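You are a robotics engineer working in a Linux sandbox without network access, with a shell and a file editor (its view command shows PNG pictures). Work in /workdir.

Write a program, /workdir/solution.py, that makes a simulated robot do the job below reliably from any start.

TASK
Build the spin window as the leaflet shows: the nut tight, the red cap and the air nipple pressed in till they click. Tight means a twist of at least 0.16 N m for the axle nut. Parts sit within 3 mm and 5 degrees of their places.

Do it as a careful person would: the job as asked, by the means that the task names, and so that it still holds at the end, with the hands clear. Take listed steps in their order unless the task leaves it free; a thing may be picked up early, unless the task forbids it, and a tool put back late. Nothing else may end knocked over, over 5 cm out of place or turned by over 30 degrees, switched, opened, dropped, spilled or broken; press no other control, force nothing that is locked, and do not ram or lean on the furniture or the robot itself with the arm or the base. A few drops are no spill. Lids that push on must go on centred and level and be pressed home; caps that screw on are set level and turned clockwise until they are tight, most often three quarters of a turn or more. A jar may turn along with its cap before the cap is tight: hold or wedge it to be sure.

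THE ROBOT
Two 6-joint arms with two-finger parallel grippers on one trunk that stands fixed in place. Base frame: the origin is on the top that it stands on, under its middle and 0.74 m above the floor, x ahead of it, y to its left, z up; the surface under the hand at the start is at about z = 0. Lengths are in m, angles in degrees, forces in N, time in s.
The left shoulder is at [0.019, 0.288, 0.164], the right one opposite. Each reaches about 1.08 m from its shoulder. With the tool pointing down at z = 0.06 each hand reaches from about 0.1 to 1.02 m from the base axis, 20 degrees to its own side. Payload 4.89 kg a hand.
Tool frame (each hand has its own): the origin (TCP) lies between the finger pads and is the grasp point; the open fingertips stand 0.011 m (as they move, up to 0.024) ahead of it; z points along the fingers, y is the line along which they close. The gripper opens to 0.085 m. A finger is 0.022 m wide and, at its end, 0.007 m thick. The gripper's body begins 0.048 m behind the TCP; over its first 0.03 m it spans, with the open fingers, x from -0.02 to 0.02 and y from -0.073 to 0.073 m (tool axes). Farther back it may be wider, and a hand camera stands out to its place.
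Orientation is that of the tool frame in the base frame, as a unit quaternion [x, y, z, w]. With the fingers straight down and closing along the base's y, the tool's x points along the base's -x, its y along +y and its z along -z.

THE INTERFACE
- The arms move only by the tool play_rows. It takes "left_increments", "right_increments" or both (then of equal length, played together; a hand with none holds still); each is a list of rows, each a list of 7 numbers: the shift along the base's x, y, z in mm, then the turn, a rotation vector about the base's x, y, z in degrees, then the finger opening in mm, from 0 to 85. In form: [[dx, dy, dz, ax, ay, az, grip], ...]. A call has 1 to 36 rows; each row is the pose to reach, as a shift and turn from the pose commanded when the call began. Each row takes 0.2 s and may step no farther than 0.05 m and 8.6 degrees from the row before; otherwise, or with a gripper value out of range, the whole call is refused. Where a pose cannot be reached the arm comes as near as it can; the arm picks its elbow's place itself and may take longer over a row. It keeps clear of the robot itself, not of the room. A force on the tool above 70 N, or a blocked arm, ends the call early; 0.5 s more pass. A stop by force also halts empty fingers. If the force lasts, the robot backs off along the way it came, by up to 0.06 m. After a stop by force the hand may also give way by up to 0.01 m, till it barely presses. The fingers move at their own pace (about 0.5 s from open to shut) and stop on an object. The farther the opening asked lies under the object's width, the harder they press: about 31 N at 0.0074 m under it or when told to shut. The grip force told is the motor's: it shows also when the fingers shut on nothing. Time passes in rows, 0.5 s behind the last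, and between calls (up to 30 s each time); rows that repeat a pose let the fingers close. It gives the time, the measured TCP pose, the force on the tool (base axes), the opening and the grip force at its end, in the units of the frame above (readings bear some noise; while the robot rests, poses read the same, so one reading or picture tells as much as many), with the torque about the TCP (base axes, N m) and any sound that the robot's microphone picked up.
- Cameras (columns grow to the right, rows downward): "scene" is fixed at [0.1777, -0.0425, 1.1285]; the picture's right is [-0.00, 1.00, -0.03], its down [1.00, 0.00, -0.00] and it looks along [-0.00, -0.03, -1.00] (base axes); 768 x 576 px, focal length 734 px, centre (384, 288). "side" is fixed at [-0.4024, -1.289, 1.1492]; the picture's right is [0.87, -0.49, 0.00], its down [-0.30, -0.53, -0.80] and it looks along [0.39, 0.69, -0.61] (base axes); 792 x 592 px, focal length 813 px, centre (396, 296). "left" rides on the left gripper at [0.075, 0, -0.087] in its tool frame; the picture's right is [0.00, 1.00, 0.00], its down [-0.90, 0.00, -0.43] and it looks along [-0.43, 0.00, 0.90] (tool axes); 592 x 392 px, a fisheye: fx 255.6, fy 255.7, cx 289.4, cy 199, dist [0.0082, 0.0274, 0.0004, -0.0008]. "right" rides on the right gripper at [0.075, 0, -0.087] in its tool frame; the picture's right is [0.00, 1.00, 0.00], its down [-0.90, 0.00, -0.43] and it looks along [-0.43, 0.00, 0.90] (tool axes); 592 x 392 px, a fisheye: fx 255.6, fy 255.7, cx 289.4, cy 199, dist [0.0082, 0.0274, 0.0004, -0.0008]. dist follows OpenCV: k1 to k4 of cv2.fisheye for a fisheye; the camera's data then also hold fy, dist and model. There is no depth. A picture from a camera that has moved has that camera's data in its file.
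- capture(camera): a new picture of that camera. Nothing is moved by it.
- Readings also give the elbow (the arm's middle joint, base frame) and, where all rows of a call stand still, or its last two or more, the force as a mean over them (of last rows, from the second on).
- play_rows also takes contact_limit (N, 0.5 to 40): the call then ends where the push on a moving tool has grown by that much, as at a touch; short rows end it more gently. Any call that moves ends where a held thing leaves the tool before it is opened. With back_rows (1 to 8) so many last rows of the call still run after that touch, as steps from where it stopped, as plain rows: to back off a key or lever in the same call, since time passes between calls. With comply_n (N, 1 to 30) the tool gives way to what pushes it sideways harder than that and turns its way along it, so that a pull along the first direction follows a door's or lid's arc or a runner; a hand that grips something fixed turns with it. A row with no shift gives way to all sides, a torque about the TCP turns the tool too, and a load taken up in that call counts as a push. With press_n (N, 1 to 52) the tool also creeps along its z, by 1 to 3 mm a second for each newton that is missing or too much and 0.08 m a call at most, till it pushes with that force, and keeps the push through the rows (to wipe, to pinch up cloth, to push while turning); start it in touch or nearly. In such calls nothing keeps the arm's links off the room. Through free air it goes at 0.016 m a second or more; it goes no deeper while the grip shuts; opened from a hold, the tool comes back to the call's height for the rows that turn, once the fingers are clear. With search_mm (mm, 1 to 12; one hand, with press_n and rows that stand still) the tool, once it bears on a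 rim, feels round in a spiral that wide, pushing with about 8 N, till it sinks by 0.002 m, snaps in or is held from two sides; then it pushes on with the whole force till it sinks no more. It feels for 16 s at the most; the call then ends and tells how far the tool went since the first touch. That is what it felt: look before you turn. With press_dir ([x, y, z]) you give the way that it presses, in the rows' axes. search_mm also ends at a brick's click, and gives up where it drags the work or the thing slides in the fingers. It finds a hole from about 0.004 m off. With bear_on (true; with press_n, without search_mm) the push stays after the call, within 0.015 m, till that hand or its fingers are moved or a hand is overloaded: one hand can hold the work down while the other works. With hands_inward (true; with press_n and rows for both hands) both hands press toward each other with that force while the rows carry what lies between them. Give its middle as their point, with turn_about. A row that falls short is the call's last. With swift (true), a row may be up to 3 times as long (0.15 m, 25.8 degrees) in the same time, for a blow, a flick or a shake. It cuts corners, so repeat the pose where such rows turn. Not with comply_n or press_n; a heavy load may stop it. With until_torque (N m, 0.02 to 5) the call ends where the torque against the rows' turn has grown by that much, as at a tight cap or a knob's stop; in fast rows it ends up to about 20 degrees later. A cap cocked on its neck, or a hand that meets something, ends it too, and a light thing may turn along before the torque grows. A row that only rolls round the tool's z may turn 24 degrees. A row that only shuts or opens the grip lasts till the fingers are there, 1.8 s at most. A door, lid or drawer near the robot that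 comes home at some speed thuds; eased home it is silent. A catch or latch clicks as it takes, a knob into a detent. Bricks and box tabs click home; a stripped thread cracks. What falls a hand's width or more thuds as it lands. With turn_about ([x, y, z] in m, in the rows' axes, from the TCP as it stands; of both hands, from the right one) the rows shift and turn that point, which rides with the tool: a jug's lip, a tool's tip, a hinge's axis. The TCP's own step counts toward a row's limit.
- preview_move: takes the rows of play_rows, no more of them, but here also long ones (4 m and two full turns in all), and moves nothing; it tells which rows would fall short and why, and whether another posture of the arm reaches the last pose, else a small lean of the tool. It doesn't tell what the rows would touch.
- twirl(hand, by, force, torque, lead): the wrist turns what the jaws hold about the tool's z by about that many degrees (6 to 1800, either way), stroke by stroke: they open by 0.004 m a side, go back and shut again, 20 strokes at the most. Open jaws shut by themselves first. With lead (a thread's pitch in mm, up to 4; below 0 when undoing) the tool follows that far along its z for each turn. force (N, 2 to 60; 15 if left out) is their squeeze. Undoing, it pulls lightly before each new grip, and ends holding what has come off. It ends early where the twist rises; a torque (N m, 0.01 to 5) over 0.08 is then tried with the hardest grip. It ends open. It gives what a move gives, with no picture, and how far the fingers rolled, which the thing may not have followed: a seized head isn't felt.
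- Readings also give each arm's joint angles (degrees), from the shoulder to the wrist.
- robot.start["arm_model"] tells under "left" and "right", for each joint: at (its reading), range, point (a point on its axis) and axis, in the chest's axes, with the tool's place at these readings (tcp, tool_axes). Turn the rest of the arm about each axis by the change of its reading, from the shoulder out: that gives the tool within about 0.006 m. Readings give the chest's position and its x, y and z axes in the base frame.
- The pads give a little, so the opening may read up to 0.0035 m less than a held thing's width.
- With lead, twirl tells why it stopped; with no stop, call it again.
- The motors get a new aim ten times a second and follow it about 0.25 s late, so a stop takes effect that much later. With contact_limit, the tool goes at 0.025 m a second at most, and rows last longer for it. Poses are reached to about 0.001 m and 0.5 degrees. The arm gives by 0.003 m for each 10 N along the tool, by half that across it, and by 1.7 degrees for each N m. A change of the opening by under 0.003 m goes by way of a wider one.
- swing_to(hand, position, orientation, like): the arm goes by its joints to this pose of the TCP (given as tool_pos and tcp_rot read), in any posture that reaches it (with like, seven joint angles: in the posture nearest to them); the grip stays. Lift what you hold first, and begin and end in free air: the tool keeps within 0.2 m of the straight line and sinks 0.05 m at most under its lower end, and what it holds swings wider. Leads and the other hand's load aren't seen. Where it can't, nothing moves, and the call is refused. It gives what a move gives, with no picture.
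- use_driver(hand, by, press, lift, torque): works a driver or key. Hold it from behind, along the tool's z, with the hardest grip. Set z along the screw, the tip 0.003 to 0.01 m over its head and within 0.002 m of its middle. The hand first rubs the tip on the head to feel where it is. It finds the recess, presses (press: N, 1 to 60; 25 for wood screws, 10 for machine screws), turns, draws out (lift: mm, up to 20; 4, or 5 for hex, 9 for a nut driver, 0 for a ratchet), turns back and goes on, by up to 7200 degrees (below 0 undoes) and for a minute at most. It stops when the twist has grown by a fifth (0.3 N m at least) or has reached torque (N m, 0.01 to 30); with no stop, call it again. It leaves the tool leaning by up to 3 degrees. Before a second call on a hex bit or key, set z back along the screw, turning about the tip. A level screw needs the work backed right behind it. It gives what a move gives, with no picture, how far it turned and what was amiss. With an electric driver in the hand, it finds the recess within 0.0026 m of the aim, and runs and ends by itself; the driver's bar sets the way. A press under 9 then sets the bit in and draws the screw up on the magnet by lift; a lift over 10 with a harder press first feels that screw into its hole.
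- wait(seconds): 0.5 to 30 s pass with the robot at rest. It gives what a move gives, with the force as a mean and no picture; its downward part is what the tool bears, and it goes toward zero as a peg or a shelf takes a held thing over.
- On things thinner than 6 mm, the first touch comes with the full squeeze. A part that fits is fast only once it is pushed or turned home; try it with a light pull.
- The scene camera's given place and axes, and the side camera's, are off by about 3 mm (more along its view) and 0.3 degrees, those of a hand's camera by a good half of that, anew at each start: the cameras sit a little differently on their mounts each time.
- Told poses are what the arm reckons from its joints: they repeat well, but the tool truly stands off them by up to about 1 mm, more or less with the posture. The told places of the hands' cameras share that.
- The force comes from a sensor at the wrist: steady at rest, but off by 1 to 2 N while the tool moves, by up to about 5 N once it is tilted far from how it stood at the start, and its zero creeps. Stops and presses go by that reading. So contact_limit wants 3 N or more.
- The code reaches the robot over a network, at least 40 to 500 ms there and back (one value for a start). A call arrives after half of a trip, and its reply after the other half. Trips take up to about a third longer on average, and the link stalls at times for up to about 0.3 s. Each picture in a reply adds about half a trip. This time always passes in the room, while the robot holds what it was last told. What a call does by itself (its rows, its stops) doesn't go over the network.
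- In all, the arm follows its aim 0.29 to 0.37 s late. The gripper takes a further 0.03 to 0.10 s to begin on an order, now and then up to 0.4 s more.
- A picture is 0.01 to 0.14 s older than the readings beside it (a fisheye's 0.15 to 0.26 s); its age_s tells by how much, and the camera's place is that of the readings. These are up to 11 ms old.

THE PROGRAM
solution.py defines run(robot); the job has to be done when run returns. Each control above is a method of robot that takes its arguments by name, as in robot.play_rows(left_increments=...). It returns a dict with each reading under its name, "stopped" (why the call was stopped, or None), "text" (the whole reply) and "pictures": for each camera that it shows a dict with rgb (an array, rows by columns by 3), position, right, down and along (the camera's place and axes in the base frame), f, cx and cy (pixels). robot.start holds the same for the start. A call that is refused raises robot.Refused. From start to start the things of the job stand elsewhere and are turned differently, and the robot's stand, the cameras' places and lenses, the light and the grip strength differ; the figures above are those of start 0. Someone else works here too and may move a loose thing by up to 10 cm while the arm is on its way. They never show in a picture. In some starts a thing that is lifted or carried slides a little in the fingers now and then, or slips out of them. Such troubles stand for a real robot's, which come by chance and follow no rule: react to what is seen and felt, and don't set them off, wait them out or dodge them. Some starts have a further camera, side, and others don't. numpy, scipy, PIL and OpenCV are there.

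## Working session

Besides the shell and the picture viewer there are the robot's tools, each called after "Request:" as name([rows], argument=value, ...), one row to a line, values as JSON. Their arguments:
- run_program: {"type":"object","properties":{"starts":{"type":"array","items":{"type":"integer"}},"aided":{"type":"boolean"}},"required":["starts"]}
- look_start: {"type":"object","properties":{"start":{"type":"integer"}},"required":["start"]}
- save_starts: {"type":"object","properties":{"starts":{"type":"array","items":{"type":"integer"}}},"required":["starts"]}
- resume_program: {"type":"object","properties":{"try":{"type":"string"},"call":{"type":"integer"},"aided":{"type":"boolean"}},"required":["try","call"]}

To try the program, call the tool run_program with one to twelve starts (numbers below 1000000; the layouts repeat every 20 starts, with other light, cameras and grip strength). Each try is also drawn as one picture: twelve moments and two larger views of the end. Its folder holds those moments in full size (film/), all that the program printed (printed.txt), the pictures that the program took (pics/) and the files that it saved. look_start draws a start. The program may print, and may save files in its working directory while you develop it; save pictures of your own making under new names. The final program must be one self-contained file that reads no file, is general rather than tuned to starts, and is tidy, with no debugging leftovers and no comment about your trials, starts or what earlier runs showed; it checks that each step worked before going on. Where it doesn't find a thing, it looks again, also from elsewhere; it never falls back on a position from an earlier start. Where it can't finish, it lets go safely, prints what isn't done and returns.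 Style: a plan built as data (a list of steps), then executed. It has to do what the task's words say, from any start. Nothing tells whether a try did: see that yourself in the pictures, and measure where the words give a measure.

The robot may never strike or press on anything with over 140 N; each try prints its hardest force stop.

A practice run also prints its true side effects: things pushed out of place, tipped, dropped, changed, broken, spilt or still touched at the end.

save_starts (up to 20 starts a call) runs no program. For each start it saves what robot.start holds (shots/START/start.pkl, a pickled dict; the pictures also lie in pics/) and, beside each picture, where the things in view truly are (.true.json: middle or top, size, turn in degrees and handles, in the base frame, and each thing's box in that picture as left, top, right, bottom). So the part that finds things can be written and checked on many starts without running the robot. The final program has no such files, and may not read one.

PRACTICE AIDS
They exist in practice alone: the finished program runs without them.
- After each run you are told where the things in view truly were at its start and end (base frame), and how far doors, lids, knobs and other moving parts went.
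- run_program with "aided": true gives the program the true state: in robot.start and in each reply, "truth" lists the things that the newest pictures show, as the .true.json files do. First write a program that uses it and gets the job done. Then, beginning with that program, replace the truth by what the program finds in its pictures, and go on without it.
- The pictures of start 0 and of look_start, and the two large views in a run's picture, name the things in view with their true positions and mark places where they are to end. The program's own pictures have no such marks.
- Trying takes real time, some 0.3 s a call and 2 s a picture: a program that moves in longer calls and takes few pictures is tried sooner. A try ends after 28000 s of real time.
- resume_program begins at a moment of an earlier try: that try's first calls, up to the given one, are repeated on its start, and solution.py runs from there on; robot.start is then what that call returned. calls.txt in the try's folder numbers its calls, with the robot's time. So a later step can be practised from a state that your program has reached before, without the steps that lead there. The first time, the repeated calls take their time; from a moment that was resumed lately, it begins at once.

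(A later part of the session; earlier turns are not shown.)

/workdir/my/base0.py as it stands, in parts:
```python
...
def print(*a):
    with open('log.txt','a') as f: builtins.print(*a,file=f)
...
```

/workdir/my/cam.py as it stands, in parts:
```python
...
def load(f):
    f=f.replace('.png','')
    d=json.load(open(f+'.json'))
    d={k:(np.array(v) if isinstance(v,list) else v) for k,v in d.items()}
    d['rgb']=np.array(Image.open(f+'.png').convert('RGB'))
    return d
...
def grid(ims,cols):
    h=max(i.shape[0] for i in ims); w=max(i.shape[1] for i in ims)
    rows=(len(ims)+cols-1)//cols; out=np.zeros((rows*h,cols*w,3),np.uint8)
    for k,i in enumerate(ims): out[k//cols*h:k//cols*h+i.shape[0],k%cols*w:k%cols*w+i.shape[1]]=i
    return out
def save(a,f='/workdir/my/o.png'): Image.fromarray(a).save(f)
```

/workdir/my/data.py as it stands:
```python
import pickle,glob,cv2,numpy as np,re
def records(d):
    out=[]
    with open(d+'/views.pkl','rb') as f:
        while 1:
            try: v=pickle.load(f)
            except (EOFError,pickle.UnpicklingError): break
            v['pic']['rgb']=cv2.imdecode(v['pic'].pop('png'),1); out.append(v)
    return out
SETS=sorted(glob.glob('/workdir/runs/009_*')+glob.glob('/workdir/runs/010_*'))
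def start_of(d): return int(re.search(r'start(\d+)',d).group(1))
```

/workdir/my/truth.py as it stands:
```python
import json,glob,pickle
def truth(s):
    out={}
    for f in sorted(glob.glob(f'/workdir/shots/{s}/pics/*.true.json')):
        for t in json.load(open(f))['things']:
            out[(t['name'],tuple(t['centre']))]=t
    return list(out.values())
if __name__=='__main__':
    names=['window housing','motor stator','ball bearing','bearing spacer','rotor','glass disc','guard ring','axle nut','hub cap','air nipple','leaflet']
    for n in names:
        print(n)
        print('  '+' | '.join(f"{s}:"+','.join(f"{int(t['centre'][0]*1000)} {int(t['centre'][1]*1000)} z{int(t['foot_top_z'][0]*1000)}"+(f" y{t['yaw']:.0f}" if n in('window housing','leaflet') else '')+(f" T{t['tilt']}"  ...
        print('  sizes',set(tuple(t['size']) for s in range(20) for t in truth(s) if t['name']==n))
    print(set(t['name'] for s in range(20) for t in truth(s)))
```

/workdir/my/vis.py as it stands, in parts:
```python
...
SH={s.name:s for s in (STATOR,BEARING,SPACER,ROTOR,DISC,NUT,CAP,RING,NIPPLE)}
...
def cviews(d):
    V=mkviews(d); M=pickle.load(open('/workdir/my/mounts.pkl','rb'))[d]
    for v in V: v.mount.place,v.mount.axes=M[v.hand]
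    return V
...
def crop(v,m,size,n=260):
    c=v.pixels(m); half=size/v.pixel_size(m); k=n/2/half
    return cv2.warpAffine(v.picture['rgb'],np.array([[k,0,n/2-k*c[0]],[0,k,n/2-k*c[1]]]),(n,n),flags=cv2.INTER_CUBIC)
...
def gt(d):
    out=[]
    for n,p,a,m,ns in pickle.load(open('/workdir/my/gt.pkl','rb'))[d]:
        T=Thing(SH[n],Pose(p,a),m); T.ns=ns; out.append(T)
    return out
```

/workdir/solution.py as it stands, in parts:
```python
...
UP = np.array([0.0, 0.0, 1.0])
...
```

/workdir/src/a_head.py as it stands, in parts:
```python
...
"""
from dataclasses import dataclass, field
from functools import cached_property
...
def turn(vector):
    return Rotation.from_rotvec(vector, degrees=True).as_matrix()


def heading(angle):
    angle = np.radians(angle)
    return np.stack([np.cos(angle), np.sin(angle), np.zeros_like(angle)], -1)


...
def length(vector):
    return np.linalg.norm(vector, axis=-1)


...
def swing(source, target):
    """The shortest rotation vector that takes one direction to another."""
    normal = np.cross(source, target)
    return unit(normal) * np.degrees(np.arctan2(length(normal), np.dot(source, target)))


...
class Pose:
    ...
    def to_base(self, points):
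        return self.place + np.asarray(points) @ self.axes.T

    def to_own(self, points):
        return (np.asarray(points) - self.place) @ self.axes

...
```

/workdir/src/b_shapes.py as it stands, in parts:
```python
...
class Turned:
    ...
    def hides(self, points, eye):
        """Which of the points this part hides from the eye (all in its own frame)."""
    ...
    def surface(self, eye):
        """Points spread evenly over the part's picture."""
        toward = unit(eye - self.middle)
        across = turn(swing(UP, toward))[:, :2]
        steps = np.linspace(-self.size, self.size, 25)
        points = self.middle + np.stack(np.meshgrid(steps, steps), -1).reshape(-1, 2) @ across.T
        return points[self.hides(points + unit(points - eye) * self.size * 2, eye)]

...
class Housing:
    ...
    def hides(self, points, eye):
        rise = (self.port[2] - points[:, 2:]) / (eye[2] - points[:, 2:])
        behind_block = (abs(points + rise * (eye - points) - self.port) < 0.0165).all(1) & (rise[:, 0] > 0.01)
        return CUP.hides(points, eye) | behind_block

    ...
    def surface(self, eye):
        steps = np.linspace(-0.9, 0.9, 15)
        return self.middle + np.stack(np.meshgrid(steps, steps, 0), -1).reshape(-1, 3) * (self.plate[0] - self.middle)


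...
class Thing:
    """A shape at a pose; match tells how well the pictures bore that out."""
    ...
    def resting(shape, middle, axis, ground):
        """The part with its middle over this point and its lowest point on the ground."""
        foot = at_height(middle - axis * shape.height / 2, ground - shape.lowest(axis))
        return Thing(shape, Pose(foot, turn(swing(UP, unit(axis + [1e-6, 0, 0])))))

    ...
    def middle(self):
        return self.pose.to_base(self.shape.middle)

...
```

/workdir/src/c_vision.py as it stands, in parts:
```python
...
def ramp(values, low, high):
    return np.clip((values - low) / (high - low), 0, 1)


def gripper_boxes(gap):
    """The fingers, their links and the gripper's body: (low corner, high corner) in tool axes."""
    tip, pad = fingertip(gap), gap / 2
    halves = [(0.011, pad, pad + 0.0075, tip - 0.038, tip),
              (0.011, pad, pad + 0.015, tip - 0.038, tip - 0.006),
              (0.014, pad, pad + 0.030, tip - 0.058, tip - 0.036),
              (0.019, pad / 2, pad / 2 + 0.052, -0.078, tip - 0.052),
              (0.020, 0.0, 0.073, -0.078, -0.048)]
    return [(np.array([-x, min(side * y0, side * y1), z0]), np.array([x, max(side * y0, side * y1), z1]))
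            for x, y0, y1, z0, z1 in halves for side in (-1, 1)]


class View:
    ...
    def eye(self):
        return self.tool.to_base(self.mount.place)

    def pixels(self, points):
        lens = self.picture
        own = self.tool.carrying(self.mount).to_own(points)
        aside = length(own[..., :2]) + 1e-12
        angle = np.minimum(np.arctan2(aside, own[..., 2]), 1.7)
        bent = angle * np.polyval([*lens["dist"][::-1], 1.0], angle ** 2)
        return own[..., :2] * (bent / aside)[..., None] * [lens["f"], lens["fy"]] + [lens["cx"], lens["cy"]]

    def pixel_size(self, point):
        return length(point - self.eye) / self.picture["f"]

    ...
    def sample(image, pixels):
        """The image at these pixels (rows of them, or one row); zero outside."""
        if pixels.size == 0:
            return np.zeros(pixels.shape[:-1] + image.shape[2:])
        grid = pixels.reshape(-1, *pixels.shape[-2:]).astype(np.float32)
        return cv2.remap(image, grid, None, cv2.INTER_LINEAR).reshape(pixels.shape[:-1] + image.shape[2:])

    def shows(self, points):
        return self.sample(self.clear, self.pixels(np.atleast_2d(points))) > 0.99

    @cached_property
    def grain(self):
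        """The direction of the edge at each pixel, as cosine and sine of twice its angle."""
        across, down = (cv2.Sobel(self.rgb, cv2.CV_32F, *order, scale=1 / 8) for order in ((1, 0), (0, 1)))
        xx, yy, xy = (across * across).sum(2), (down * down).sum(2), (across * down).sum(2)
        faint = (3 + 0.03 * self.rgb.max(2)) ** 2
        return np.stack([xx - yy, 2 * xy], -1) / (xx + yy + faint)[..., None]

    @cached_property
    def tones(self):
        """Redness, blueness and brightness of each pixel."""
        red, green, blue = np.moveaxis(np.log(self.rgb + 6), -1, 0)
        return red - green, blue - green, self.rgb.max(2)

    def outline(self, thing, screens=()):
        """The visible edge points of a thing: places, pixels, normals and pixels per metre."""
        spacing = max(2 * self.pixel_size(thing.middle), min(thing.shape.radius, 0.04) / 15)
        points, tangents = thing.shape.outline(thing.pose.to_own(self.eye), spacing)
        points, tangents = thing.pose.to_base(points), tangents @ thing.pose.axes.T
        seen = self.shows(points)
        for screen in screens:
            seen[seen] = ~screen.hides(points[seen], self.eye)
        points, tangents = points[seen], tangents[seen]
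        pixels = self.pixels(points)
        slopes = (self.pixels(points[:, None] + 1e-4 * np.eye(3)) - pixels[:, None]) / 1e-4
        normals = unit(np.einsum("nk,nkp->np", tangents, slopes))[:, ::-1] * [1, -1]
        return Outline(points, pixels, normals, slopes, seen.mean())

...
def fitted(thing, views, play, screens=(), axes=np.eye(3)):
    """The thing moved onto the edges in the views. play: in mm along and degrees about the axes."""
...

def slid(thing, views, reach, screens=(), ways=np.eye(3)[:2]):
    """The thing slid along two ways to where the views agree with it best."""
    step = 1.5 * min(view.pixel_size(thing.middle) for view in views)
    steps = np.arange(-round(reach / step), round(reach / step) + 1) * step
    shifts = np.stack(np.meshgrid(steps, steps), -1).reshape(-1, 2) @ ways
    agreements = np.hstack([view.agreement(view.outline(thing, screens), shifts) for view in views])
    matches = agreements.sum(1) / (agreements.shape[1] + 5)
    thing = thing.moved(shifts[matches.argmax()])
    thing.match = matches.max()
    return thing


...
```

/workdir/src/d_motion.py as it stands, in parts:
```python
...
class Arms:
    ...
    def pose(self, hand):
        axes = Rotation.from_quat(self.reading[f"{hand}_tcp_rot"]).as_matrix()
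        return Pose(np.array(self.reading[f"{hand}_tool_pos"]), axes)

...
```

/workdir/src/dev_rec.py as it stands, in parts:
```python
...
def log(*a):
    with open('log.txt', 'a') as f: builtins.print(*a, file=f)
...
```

View /workdir/my/o.png

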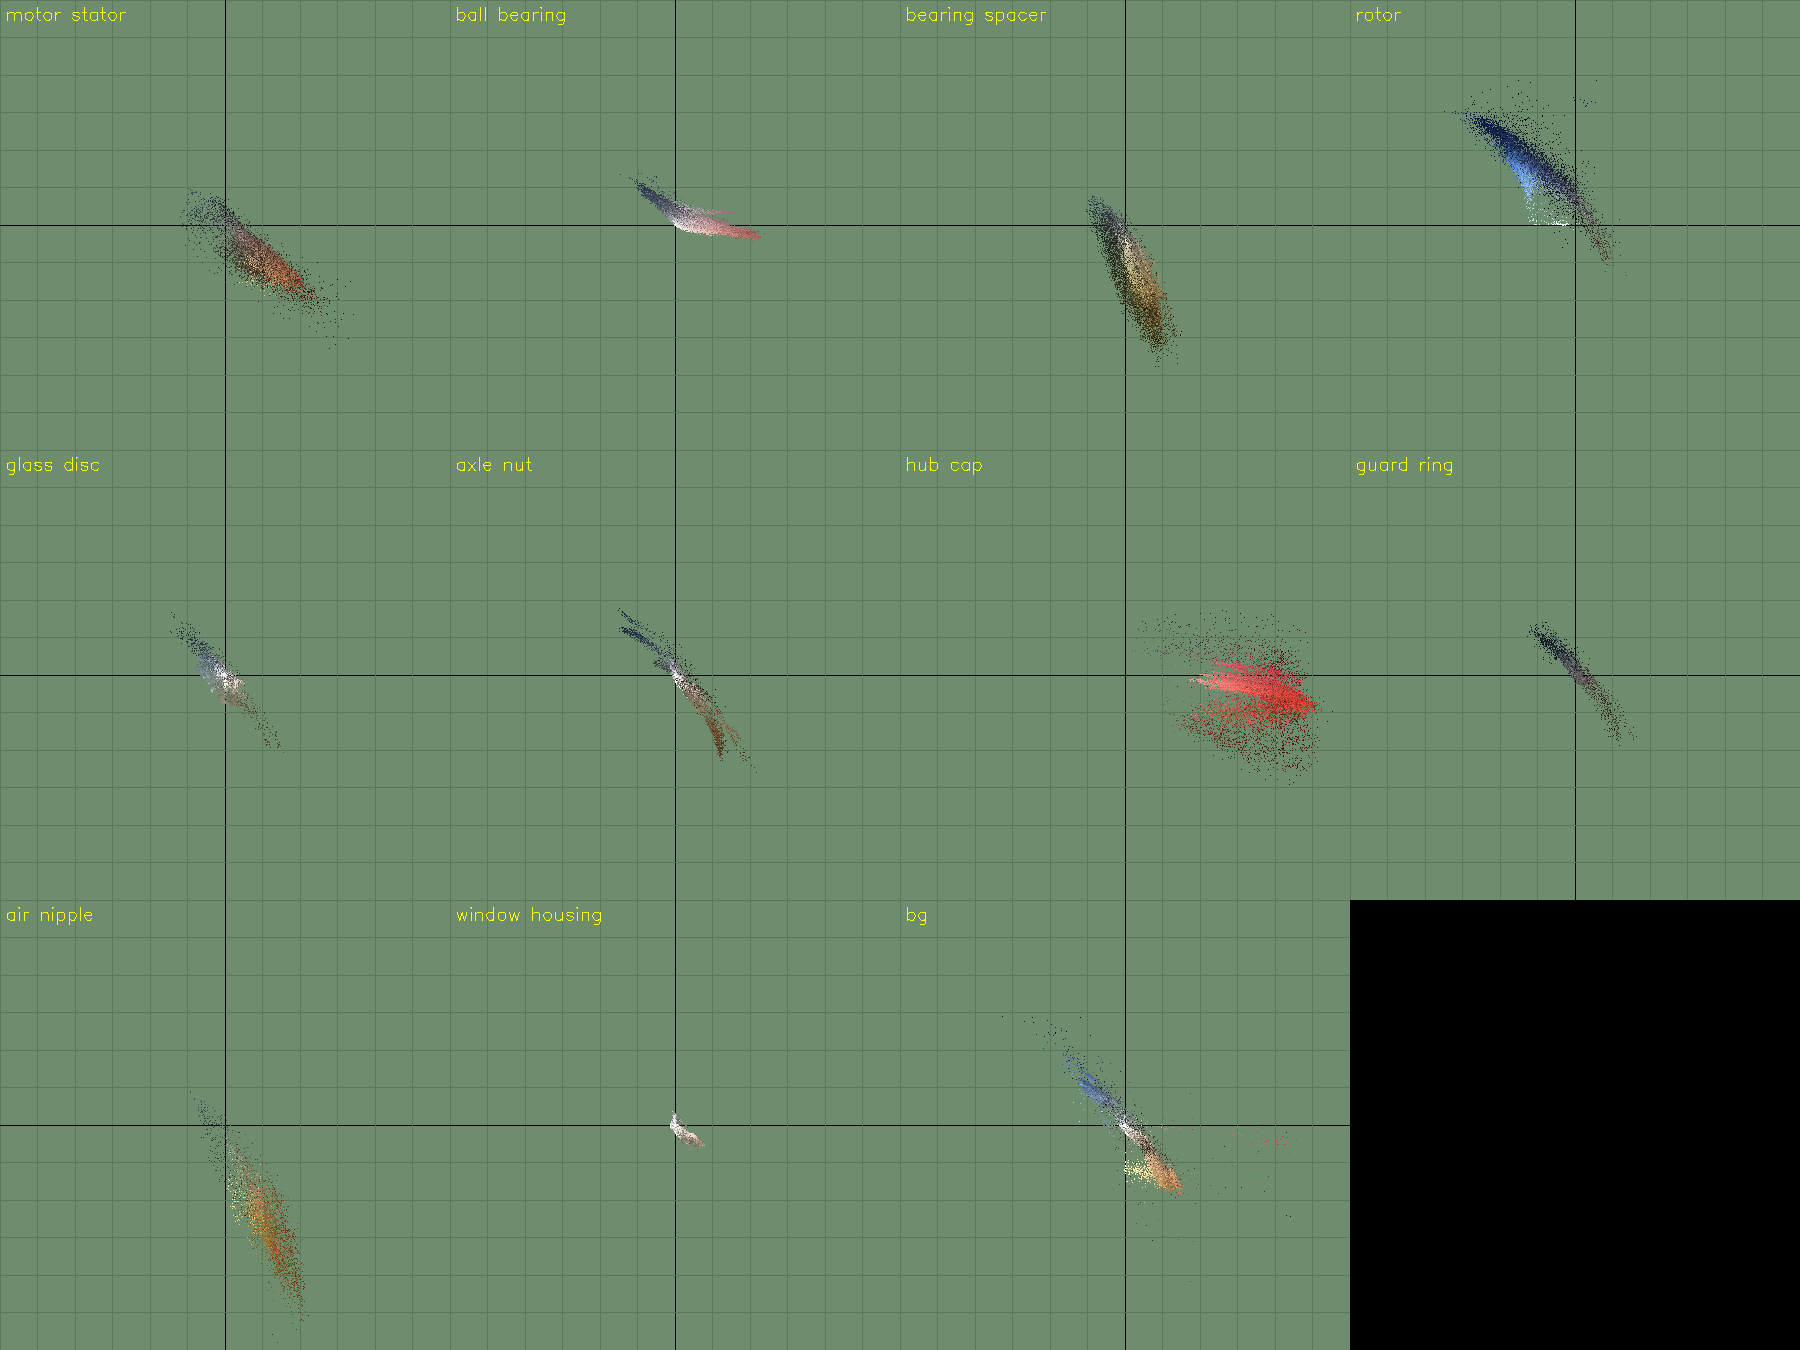

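```bash
cd /workdir && ls runs/008_start3 | grep -v '^v0\|^v1' ; grep -n -B7 -A4 'heard' runs/008_start3/printed.txt | cut -c1-260 | head -70; python - <<'E'
import pickle
s=pickle.load(open('shots/0/start.pkl','rb')); print(s['arm_model']['right']['range'])
E
```

```text
calls.txt
film
film.png
log.txt
pics
printed.txt
solution.py
[[-170.0, 170.0], [-95.0, 112.0], [0.0, 0.0], [2.0, 164.0], [-66.0, 273.0], [-170.0, 170.0], [-175.0, 175.0]]
```

```bash
cd /workdir && grep -n -B6 -A5 'heard' runs/008_start3/log.txt | cut -c1-250 | head -60
```

```text
40-move [ 0.3354 -0.084   0.0948] right [0.3353, -0.0836, 0.1129] F [-0.3, -0.7, 0.5] T [0.1, 0.08, -0.02] gap 0.0352 30.2 t 694.1 ['stopped in row 7 (right hand): the force on the tool changed by as much as was asked']
41-[('window housing', [0.333, -0.104, 0.036], [0.0, 0.072], -93.0, 0), ('hub cap', [0.335, -0.084, 0.096], [0.087, 0.105], 135.0, 0)] 477.90870213508606
42-press6 right [0.3348, -0.0838, 0.1101] F [-2.8, -1.1, 1.6] T [0.13, 0.01, -0.01] gap 0.0352 30.3 t 696.7 []
43-[('window housing', [0.333, -0.104, 0.036], [0.0, 0.072], -93.0, 0), ('hub cap', [0.335, -0.084, 0.093], [0.084, 0.102], 135.0, 0)] 489.1836168766022
44-press12 right [0.3347, -0.0837, 0.1048] F [-4.4, -1.7, 3.6] T [0.15, 0.1, 0.0] gap 0.0352 30.6 t 699.3 []
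45-[('window housing', [0.333, -0.104, 0.036], [0.0, 0.072], -93.0, 0), ('hub cap', [0.335, -0.084, 0.087], [0.078, 0.096], 135.0, 0)] 500.62194538116455
46:press20 right [0.3346, -0.0836, 0.1036] F [-8.2, -1.5, 17.1] T [0.09, 0.12, -0.03] gap 0.0352 30.5 t 701.9 ['heard: snap']
47-[('window housing', [0.333, -0.104, 0.036], [0.0, 0.072], -93.0, 0), ('hub cap', [0.334, -0.084, 0.086], [0.077, 0.095], 135.0, 0)] 514.0632586479187
48-press30 right [0.3344, -0.0834, 0.1014] F [-9.4, -3.4, 25.3] T [0.05, 0.24, -0.02] gap 0.0352 30.2 t 704.5 []
49-[('window housing', [0.333, -0.104, 0.036], [0.0, 0.072], -93.0, 0), ('hub cap', [0.334, -0.084, 0.086], [0.077, 0.095], 135.0, 0)] 526.4142706394196
50-grip right [0.3343, -0.0834, 0.1013] F [0.7, -1.1, 0.0] T [0.17, 0.07, -0.01] gap 0.0445 0.1 t 708.4 []
51-move [ 0.3354 -0.084   0.14  ] right [0.3363, -0.0844, 0.1306] F [0.3, -1.5, -1.0] T [0.21, 0.02, -0.02] gap 0.0445 0.0 t 709.5 []
--
80-move [ 0.217  -0.101   0.0422] right [0.2173, -0.1009, 0.042] F [0.3, -0.5, -0.1] T [0.09, 0.02, -0.01] gap 0.0301 0.0 t 756.2 []
81-grip right [0.2173, -0.1009, 0.0421] F [0.3, -0.1, -0.3] T [0.03, 0.02, -0.01] gap 0.0141 21.0 t 759.0 []
82-move [ 0.217 -0.101  0.15 ] right [0.2166, -0.1008, 0.1494] F [0.5, -0.7, -0.8] T [0.1, 0.05, -0.02] gap 0.0141 20.6 t 761.9 []
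83-move [ 0.3288 -0.1778  0.15  ] right [0.3287, -0.1775, 0.1504] F [0.1, -0.7, -0.4] T [0.09, 0.0, 0.0] gap 0.0141 21.0 t 763.6 []
84-move [ 0.3288 -0.1778  0.0802] right [0.3288, -0.1782, 0.0803] F [0.7, -1.0, -0.1] T [0.15, 0.09, 0.0] gap 0.0141 20.7 t 764.9 []
85-[('window housing', [0.333, -0.104, 0.036], [0.0, 0.072], -93.0, 0), ('air nipple', [0.329, -0.179, 0.059], [0.038, 0.08], 31.0, 0)] 673.4470896720886
86:move [ 0.3288 -0.1778  0.0542] right [0.329, -0.1776, 0.0624] F [-0.7, -0.3, -1.5] T [0.19, 0.01, -0.02] gap 0.0141 20.6 t 769.2 ['heard: snap', 'stopped in row 12 (right hand): the force on the tool changed by as much as was asked']
87-[('window housing', [0.333, -0.104, 0.036], [0.0, 0.072], -93.0, 0), ('air nipple', [0.329, -0.178, 0.041], [0.02, 0.062], 31.0, 0)] 689.2073559761047
88-press6 right [0.329, -0.1776, 0.0624] F [-3.4, -2.1, 8.8] T [0.16, 0.09, -0.04] gap 0.0141 21.0 t 771.8 []
89-[('window housing', [0.333, -0.104, 0.036], [0.0, 0.072], -93.0, 0), ('air nipple', [0.329, -0.178, 0.041], [0.02, 0.062], 31.0, 0)] 701.8525395393372
90-press12 right [0.329, -0.1776, 0.0624] F [-4.3, -2.7, 11.3] T [0.19, 0.1, -0.03] gap 0.0141 20.4 t 774.4 []
91-[('window housing', [0.333, -0.104, 0.036], [0.0, 0.072], -93.0, 0), ('air nipple', [0.329, -0.178, 0.041], [0.02, 0.062], 31.0, 0)] 714.848149061203
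92-press20 right [0.3289, -0.1776, 0.0603] F [-4.7, -3.0, 16.2] T [0.22, 0.14, -0.02] gap 0.0141 20.6 t 777.0 []
93-[('window housing', [0.333, -0.104, 0.036], [0.0, 0.072], -93.0, 0), ('air nipple', [0.329, -0.178, 0.041], [0.02, 0.062], 31.0, 0)] 728.1441197395325
94:press30 right [0.3291, -0.1773, 0.0582] F [-6.2, -1.1, 29.0] T [0.14, 0.23, -0.03] gap 0.0141 20.7 t 779.6 ['heard: pop']
95-[('window housing', [0.333, -0.104, 0.036], [0.0, 0.072], -93.0, 0), ('air nipple', [0.329, -0.178, 0.041], [0.02, 0.062], 31.0, 0)] 745.7234511375427
96-grip right [0.3291, -0.1773, 0.0582] F [0.4, -0.8, 0.2] T [0.12, 0.03, 0.0] gap 0.0221 0.0 t 783.3 []
97-move [ 0.3288 -0.1778  0.14  ] right [0.3287, -0.1783, 0.1301] F [0.5, -1.1, 0.1] T [0.16, 0.05, -0.02] gap 0.0221 0.1 t 784.6 []
98-[('window housing', [0.333, -0.104, 0.036], [0.0, 0.072], -93.0, 0), ('air nipple', [0.329, -0.178, 0.041], [0.02, 0.062], 31.0, 0)] 759.9478549957275
99-move [ 0.3354 -0.084   0.14  ] right [0.3351, -0.0841, 0.14] F [0.7, -1.0, -0.1] T [0.16, 0.08, -0.01] gap 0.0851 0.1 t 787.5 []
```

```bash
cd /workdir && python - <<'E'
s=open('src/c_vision.py').read()
a=s.index('    @cached_property\n    def tones'); b=s.index('    def outline(self, thing, screens')
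s=s[:a]+'''    @cached_property
    def tones(self):
        """For each pixel: warmth (blue to orange), pinkness (green to pink) and brightness."""
        red, green, blue = np.moveaxis(np.log(self.rgb + 6), -1, 0)
        return np.dstack([(red - blue) / 2, red + blue - 2 * green, self.rgb.max(2)])

    def paint(self, colour, points):
        """How much of the colour (0 to 1) the picture shows at these points."""
        return COLOURS[colour](*np.moveaxis(self.sample(self.tones, self.pixels(points)), -1, 0))

'''+s[b:]
s=s.replace('''def gripper_boxes(gap):''','''COLOURS = {
    "red": lambda warm, pink, light: ramp(pink + warm, 0.6, 0.9) * ramp(pink, 0.15, 0.3),
    "seal": lambda warm, pink, light: ramp(pink, 0.1, 0.22) * ramp(pink + warm, 1.2, 0.9) * ramp(warm - pink, 0.15, 0.05),
    "coils": lambda warm, pink, light: np.maximum(ramp(warm + pink, 0.33, 0.45) * ramp(warm - pink, 0.05, 0.15),
                                                  0.5 * ramp(light, 110, 70) * ramp(warm, -0.2, -0.1)),
    "brass": lambda warm, pink, light: ramp(-pink, 0.15, 0.3) * np.maximum(ramp(light, 254, 245), ramp(-pink, 0.36, 0.45)),
    "blue": lambda warm, pink, light: ramp(-warm, 0.27, 0.38),
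    "glass": lambda warm, pink, light: ramp(-pink, 0.02, 0.08) * ramp(abs(warm), 0.2, 0.14),
    "steel": lambda warm, pink, light: np.maximum(ramp(abs(warm - 0.03), 0.16, 0.1), 0.6 * ramp(light, 110, 70)),
    "black": lambda warm, pink, light: ramp(light, 150, 100) * ramp(abs(warm), 0.2, 0.12),
    "white": lambda warm, pink, light: ramp(light, 100, 140) * ramp(abs(warm - 0.03), 0.16, 0.1),
    "wood": lambda warm, pink, light: ramp(warm, 0.12, 0.17) * ramp(warm + pink, 0.45, 0.35) * ramp(light, 60, 90),
    "board": lambda warm, pink, light: ramp(abs(warm + 0.2), 0.14, 0.1) * ramp(pink, 0.12, 0.08) * ramp(light, 60, 90),
}


def gripper_boxes(gap):''')
open('src/c_vision.py','w').write(s)
E
cat > src/c_w_find.py <<'E'


# ---------------------------------------------------------------- finding things

CELL = 0.004
BENCH = np.stack(np.meshgrid(np.arange(-0.12, 0.62, CELL), np.arange(-0.76, 0.76, CELL), 0.0), -1)[:, :, 0]
BOARD = 0.008
PEDESTAL = 0.014


def hints(shape, views, count):
    """Places on the bench where the views show a patch of the shape's colour and size."""
    cells = BENCH + UP * (shape.middle[2] + BOARD)
    steps = np.arange(-int(1.8 * shape.size / CELL), int(1.8 * shape.size / CELL) + 1) * CELL
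    radii = np.hypot(*np.meshgrid(steps, steps))
    inside = (radii < shape.radius + CELL / 2) & (radii > 0.8 * shape.radius if shape is RING else True)
    around = ~inside & (radii < steps[-1])
    total, weight = np.zeros(cells.shape[:2]), np.full(cells.shape[:2], 0.3)
    for view in views:
        seen = view.shows(cells).astype(np.float32)
        layers = np.dstack([seen * view.paint(shape.colour, cells), seen])
        (patch, shown), (margin, margin_shown) = (np.moveaxis(cv2.filter2D(layers, -1, kernel / kernel.sum()), -1, 0)
                                                  for kernel in (inside, around))
        trust = shown ** 2 * (0.3 / length(cells - view.eye)) ** 3
        total += trust * (patch / (shown + 1e-3) - margin / (margin_shown + 1e-3))
        weight += trust
    contrast = total / weight
    peaks = (contrast == ndimage.maximum_filter(contrast, max(7, int(shape.radius / CELL)))) & (contrast > 0.04)
    return cells[peaks][np.argsort(-contrast[peaks])[:count]]
E
cd my && cat > t9.py <<'E'
from vis import *
for d in SETS:
    V=[v for v in cviews(d) if v.tag=='survey']; G=gt(d); out=[]; t=time.time()
    for T in G:
        h=hints(T.shape,V,12); e=length((h-T.middle)[:,:2])
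        out.append(f"{T.shape.name.split()[-1]} {e.argmin()}/{len(h)} {e.min()*1000:.0f}")
    print(start_of(d),' | '.join(out),'%.1fs'%(time.time()-t))
E
python t9.py
```

```text
26 housing 0/12 4 | stator 6/12 160 | bearing 0/5 1 | spacer 1/12 2 | bearing 1/5 0 | rotor 0/1 6 | disc 0/12 2 | ring 0/12 5 | nut 2/12 4 | cap 0/2 2 | nipple 0/12 1 2.4s
38 housing 0/12 19 | stator 0/12 4 | bearing 1/12 2 | spacer 1/5 4 | bearing 0/12 2 | rotor 0/7 4 | disc 0/7 4 | ring 0/12 2 | nut 0/12 2 | cap 0/5 1 | nipple 0/3 2 2.3s
20 housing 0/10 25 | stator 0/12 3 | bearing 0/12 2 | spacer 1/2 3 | bearing 1/12 5 | rotor 0/1 7 | disc 0/6 1 | ring 0/12 3 | nut 0/12 3 | cap 0/4 5 | nipple 0/2 2 2.3s
21 housing 0/12 20 | stator 0/12 2 | bearing 2/12 3 | spacer 1/2 3 | bearing 1/12 4 | rotor 0/1 5 | disc 0/12 3 | ring 0/12 3 | nut 2/12 5 | cap 0/4 2 | nipple 0/2 1 2.3s
22 housing 0/11 22 | stator 0/12 3 | bearing 0/12 1 | spacer 0/12 3 | bearing 2/12 1 | rotor 0/1 3 | disc 0/12 3 | ring 0/12 3 | nut 0/12 3 | cap 0/2 5 | nipple 0/12 4 2.3s
24 housing 0/12 21 | stator 0/12 4 | bearing 0/12 1 | spacer 1/2 2 | bearing 1/12 1 | rotor 0/1 12 | disc 0/4 4 | ring 0/12 2 | nut 0/12 2 | cap 0/3 5 | nipple 0/2 2 2.3s
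25 housing 0/8 29 | stator 0/12 6 | bearing 1/12 2 | spacer 0/2 2 | bearing 0/12 3 | rotor 0/1 9 | disc 0/4 1 | ring 0/12 3 | nut 0/12 5 | cap 0/4 1 | nipple 0/2 3 2.3s
27 housing 0/11 27 | stator 0/12 2 | bearing 0/12 5 | spacer 1/12 3 | bearing 1/12 4 | rotor 0/1 7 | disc 0/6 1 | ring 0/12 3 | nut 1/12 1 | cap 0/6 3 | nipple 0/11 3 2.3s
28 housing 0/8 14 | stator 0/12 7 | bearing 0/12 2 | spacer 1/2 1 | bearing 1/12 5 | rotor 0/1 5 | disc 0/4 3 | ring 0/12 2 | nut 0/12 1 | cap 0/4 3 | nipple 0/2 2 2.3s
30 housing 0/10 71 | stator 0/12 2 | bearing 0/12 1 | spacer 1/8 3 | bearing 1/12 0 | rotor 0/1 6 | disc 0/9 3 | ring 0/12 5 | nut 2/12 7 | cap 0/2 4 | nipple 0/9 3 | housing 0/10 19 2.4s
32 housing 0/12 26 | stator 6/12 169 | bearing 1/12 3 | spacer 1/2 1 | bearing 0/12 3 | rotor 0/1 7 | disc 0/5 2 | ring 0/12 4 | nut 0/12 4 | cap 0/5 1 | nipple 0/3 2 2.2s
33 housing 0/11 27 | stator 0/12 3 | bearing 0/12 2 | spacer 0/12 2 | bearing 1/12 1 | rotor 0/1 3 | disc 0/10 4 | ring 0/12 2 | nut 0/12 3 | cap 0/2 2 | nipple 0/12 2 2.3s
```

```bash
cd /workdir/my && cat > t10.py <<'E'
from vis import *
ims=[]
for d in SETS:
    if start_of(d) not in (26,32): continue
    V=[v for v in cviews(d) if v.tag=='survey']; T=[t for t in gt(d) if t.shape is STATOR][0]; print(T.middle)
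    vs=sorted([v for v in V if v.shows(T.middle)[0]],key=lambda v:v.pixel_size(T.middle))[:3]
    for v in vs:
        ims.append(crop(v,T.middle,0.07,260)); v.picture['rgb']=np.dstack([(COLOURS['coils'](*np.moveaxis(v.tones,-1,0))*255).astype(np.uint8)]*3); ims.append(crop(v,T.middle,0.07,260))
save(grid(ims,6))
E
python t10.py
```

```text
[0.37 0.42 0.01]
[0.3  0.43 0.01]
```

View /workdir/my/o.png

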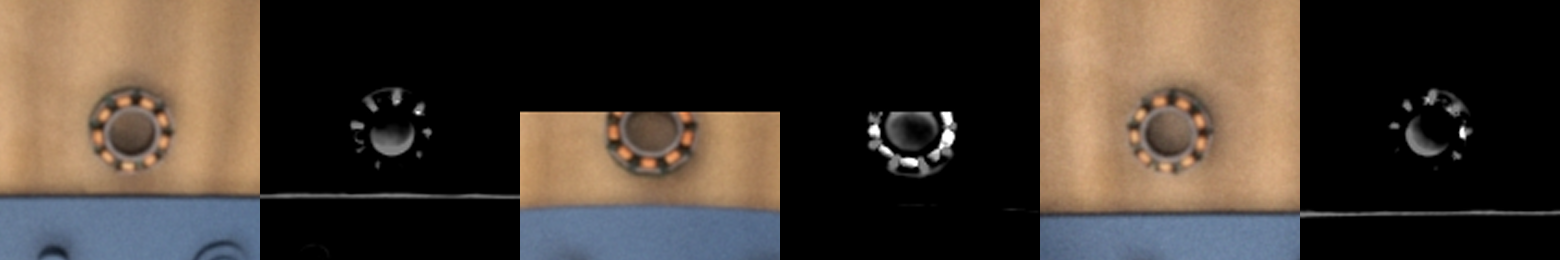

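```bash
cd /workdir && python - <<'E'
s=open('src/c_vision.py').read()
a=s.index('COLOURS = {'); b=s.index('def gripper_boxes')
s=s[:a]+'''Tones = namedtuple("Tones", "warm pink light shade")
COLOURS = {
    "red": lambda t: ramp(t.pink + t.warm, 0.6, 0.9) * ramp(t.pink, 0.15, 0.3),
    "seal": lambda t: ramp(t.pink, 0.1, 0.22) * ramp(t.pink + t.warm, 1.2, 0.9) * ramp(t.warm - t.pink, 0.15, 0.05),
    "coils": lambda t: np.maximum(ramp(t.warm + t.pink, 0.33, 0.45) * ramp(t.warm - t.pink, 0.05, 0.15),
                                  ramp(t.shade, 0.8, 0.6) * ramp(t.warm, -0.15, -0.05)),
    "brass": lambda t: ramp(-t.pink, 0.15, 0.3) * np.maximum(ramp(t.light, 254, 245), ramp(-t.pink, 0.36, 0.45)),
    "blue": lambda t: ramp(-t.warm, 0.27, 0.38),
    "glass": lambda t: ramp(-t.pink, 0.02, 0.08) * ramp(abs(t.warm), 0.2, 0.14),
    "steel": lambda t: np.maximum(ramp(abs(t.warm - 0.03), 0.16, 0.1), 0.6 * ramp(t.shade, 0.7, 0.5)),
    "black": lambda t: ramp(t.light, 160, 110) * ramp(abs(t.warm), 0.2, 0.12),
    "white": lambda t: ramp(t.light, 100, 140) * ramp(abs(t.warm - 0.03), 0.16, 0.1),
    "wood": lambda t: ramp(t.warm, 0.12, 0.17) * ramp(t.warm + t.pink, 0.45, 0.35) * ramp(t.shade, 0.6, 0.8),
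    "board": lambda t: ramp(abs(t.warm + 0.2), 0.14, 0.1) * ramp(t.pink, 0.12, 0.08) * ramp(t.shade, 0.75, 0.9),
}


'''+s[b:]
a=s.index('    @cached_property\n    def tones'); b=s.index('    def outline(self, thing, screens')
s=s[:a]+'''    @cached_property
    def tones(self):
        """For each pixel: blue to orange, green to pink, brightness, and that against its surroundings."""
        red, green, blue = np.moveaxis(np.log(self.rgb + 6), -1, 0)
        light = self.rgb.max(2)
        around = cv2.morphologyEx(light, cv2.MORPH_CLOSE, np.ones((19, 19)))
        return np.dstack([(red - blue) / 2, red + blue - 2 * green, light, light / (around + 1)])

    def paint(self, colour, points):
        """How much of the colour (0 to 1) the picture shows at these points."""
        return COLOURS[colour](Tones(*np.moveaxis(self.sample(self.tones, self.pixels(points)), -1, 0)))

'''+s[b:]
s=s.replace('''def slid(thing, views, reach, screens=(), ways=np.eye(3)[:2]):
    """The thing slid along two ways to where the views agree with it best."""
    step = 1.5 *''','''def slid(thing, views, reach, screens=(), ways=np.eye(3)[:2]):
    """The thing slid along two ways to where the views agree with it best."""
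    step = 1.6 *''')
open('src/c_vision.py','w').write(s)
s=open('src/a_head.py').read()
s=s.replace('from dataclasses import','from collections import namedtuple\nfrom dataclasses import')
open('src/a_head.py','w').write(s)
E
cat >> src/c_w_find.py <<'E'


def nearest_views(views, place, count=3):
    showing = [view for view in views if view.shows(place)[0]]
    return sorted(showing, key=lambda view: view.pixel_size(place))[:count]


def colour_share(thing, views, screens=()):
    """How much of the thing's picture has its colour."""
    shares = [np.zeros(5)]
    for view in views:
        points = thing.pose.to_base(thing.shape.surface(thing.pose.to_own(view.eye)))
        shares.append(view.paint(thing.shape.colour, points[view.sees(points, screens)]))
    return np.concatenate(shares).mean()


def standing(shape, place):
    """The ways in which a part can stand at a place: level, or with one side up on a board."""
    things = [Thing.resting(shape, place, UP, ground) for ground in (0.0, BOARD, PEDESTAL)]
    tilt = min(14.0, np.degrees(BOARD / 1.5 / shape.radius))
    return things + [Thing.resting(shape, place, turn(tilt * way) @ UP, 0.0) for way in heading(np.arange(0.0, 360, 60))]


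def best_fit(guesses, views, reach, screens=(), play=(3, 3, 2, 5, 5, 5)):
    guesses = sorted((slid(guess, views, reach, screens) for guess in guesses), key=lambda thing: -thing.match)
    return max((fitted(guess, views, play, screens) for guess in guesses[:2]), key=lambda thing: thing.match)
E
python - <<'E'
s=open('/workdir/src/c_vision.py').read()
s=s.replace('''        seen = self.shows(points)
        for screen in screens:
            seen[seen] = ~screen.hides(points[seen], self.eye)
''','''        seen = self.sees(points, screens)
''')
s=s.replace('''    @cached_property
    def grain(self):''','''    def sees(self, points, screens):
        """Which points lie in the clear part of the picture, and behind none of the screens."""
        seen = self.shows(points)
        for screen in screens:
            seen[seen] = ~screen.hides(points[seen], self.eye)
        return seen

    @cached_property
    def grain(self):''')
open('/workdir/src/c_vision.py','w').write(s)
E
cd my && cat > t9.py <<'E'
from vis import *
from multiprocessing import Pool
def job(d):
    V=[v for v in cviews(d) if v.tag=='survey']; G=gt(d); out=[]; t=time.time()
    for n,s in SH.items():
        if s is HOUSING: continue
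        for k,p in enumerate(hints(s,V,5)):
            vs=nearest_views(V,p)
            if not vs: continue
            t=time.time(); T=best_fit(standing(s,p),vs,0.012); c=colour_share(T,vs)
            g=min((g for g in G if g.shape is s),key=lambda g:length(g.middle-p)); o=min(G,key=lambda g:length(g.middle-p))
            out.append((n,start_of(d),k,length((g.middle-p)[:2])<0.02,T.match,c,length(g.middle-T.middle)*1000,length(swing(g.axis,T.axis)),len(vs),o.shape.name if length(o.middle-p)<o.shape.size else str(p.round(2)),time.time()-t))
    return out
R=[r for o in Pool(2).map(job,SETS) for r in o]
for n in SH:
    P=[r for r in R if r[0]==n and r[3]]; N=[r for r in R if r[0]==n and not r[3]]
    if not P: continue
    a=np.array([r[4:9]+(r[2],r[10]) for r in P]); print(n,len(P),'match,colour,mm,deg,views,rank,t min',a.min(0),'max',a.max(0))
    print('    neg',[(r[1],round(float(r[4]),2),round(float(r[5]),2),r[8],r[9]) for r in sorted(N,key=lambda r:-r[4])[:5]])
E
time python t9.py
```

```text
motor stator 12 match,colour,mm,deg,views,rank,t min [0.45 0.52 0.1  0.4  1.   0.   0.07] max [ 0.59  0.81 13.24 10.82  3.    0.    0.23]
    neg [(24, 0.63, 0.33, 3, 'glass disc'), (26, 0.56, 0.35, 3, 'glass disc'), (32, 0.55, 0.35, 3, 'glass disc'), (21, 0.54, 0.29, 3, 'glass disc'), (25, 0.38, 0.21, 3, 'axle nut')]
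ball bearing 24 match,colour,mm,deg,views,rank,t min [0.76 0.35 0.06 0.35 3.   0.   0.09] max [0.86 0.64 1.44 5.69 3.   2.   0.14]
    neg [(22, 0.5, 0.27, 1, 'hub cap'), (27, 0.5, 0.11, 3, 'hub cap'), (28, 0.48, 0.08, 3, 'hub cap'), (20, 0.48, 0.11, 3, 'hub cap'), (25, 0.47, 0.21, 3, 'hub cap')]
bearing spacer 12 match,colour,mm,deg,views,rank,t min [0.71 0.39 0.33 0.45 3.   0.   0.05] max [0.81 0.64 2.03 7.19 3.   1.   0.07]
    neg [(33, 0.42, 0.44, 3, 'air nipple'), (24, 0.38, 0.42, 3, 'air nipple'), (25, 0.37, 0.29, 3, 'air nipple'), (28, 0.3, 0.55, 3, 'air nipple'), (30, 0.3, 0.57, 3, 'air nipple')]
rotor 12 match,colour,mm,deg,views,rank,t min [0.68 0.35 0.04 0.06 2.   0.   0.19] max [0.85 0.79 1.07 0.85 3.   0.   0.31]
    neg [(38, 0.15, 0.06, 2, '[ 0.61 -0.42  0.04]'), (38, 0.05, 0.09, 3, '[0.38 0.06 0.04]'), (38, 0.05, 0.08, 3, '[ 0.22 -0.28  0.04]'), (38, 0.05, 0.08, 3, '[ 0.22 -0.29  0.04]')]
glass disc 12 match,colour,mm,deg,views,rank,t min [0.76 0.34 0.09 0.28 2.   0.   0.17] max [0.82 0.82 1.64 4.11 3.   0.   0.37]
    neg [(27, 0.35, 0.43, 3, '[ 0.54 -0.12  0.02]'), (32, 0.35, 0.33, 3, '[ 0.54 -0.09  0.02]'), (22, 0.31, 0.19, 3, '[ 0.6  -0.13  0.02]'), (22, 0.3, 0.19, 3, '[ 0.56 -0.14  0.02]'), (30, 0.29, 0.35, 3, '[ 0.62 -0.25  0.02]')]
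axle nut 12 match,colour,mm,deg,views,rank,t min [0.62 0.62 0.16 0.57 2.   0.   0.07] max [0.77 0.91 2.07 2.24 3.   2.   0.11]
    neg [(20, 0.67, 0.56, 3, 'ball bearing'), (26, 0.61, 0.78, 3, 'ball bearing'), (24, 0.6, 0.56, 3, 'ball bearing'), (21, 0.6, 0.74, 3, 'ball bearing'), (25, 0.56, 0.64, 3, 'ball bearing')]
hub cap 12 match,colour,mm,deg,views,rank,t min [0.83 0.92 0.15 0.21 1.   0.   0.03] max [ 0.9   0.97  6.63 15.09  3.    0.    0.09]
    neg [(21, 0.49, 0.18, 3, '[ 0.52 -0.21  0.02]'), (24, 0.46, 0.09, 3, '[ 0.59 -0.13  0.02]'), (25, 0.46, 0.11, 3, '[ 0.49 -0.18  0.02]'), (38, 0.46, 0.17, 3, '[ 0.52 -0.21  0.02]'), (30, 0.45, 0.19, 3, '[ 0.62 -0.24  0.02]')]
guard ring 12 match,colour,mm,deg,views,rank,t min [0.82 0.7  0.15 0.42 1.   0.   0.15] max [0.86 0.86 0.91 1.91 3.   0.   0.35]
    neg [(32, 0.53, 0.17, 3, 'window housing'), (28, 0.52, 0.31, 3, 'window housing'), (22, 0.49, 0.19, 3, 'window housing'), (21, 0.49, 0.21, 3, 'window housing'), (27, 0.29, 0.36, 2, '[0.07 0.42 0.02]')]
air nipple 12 match,colour,mm,deg,views,rank,t min [0.38 0.52 0.12 0.48 3.   0.   0.08] max [0.59 0.94 1.92 2.82 3.   0.   0.11]
    neg [(24, 0.4, 0.43, 3, 'bearing spacer'), (25, 0.4, 0.37, 3, 'bearing spacer'), (33, 0.39, 0.55, 3, 'bearing spacer'), (21, 0.39, 0.43, 3, 'bearing spacer'), (20, 0.39, 0.42, 3, 'bearing spacer')]
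real	0m44.975s
user	1m26.067s
sys	0m0.787s
```

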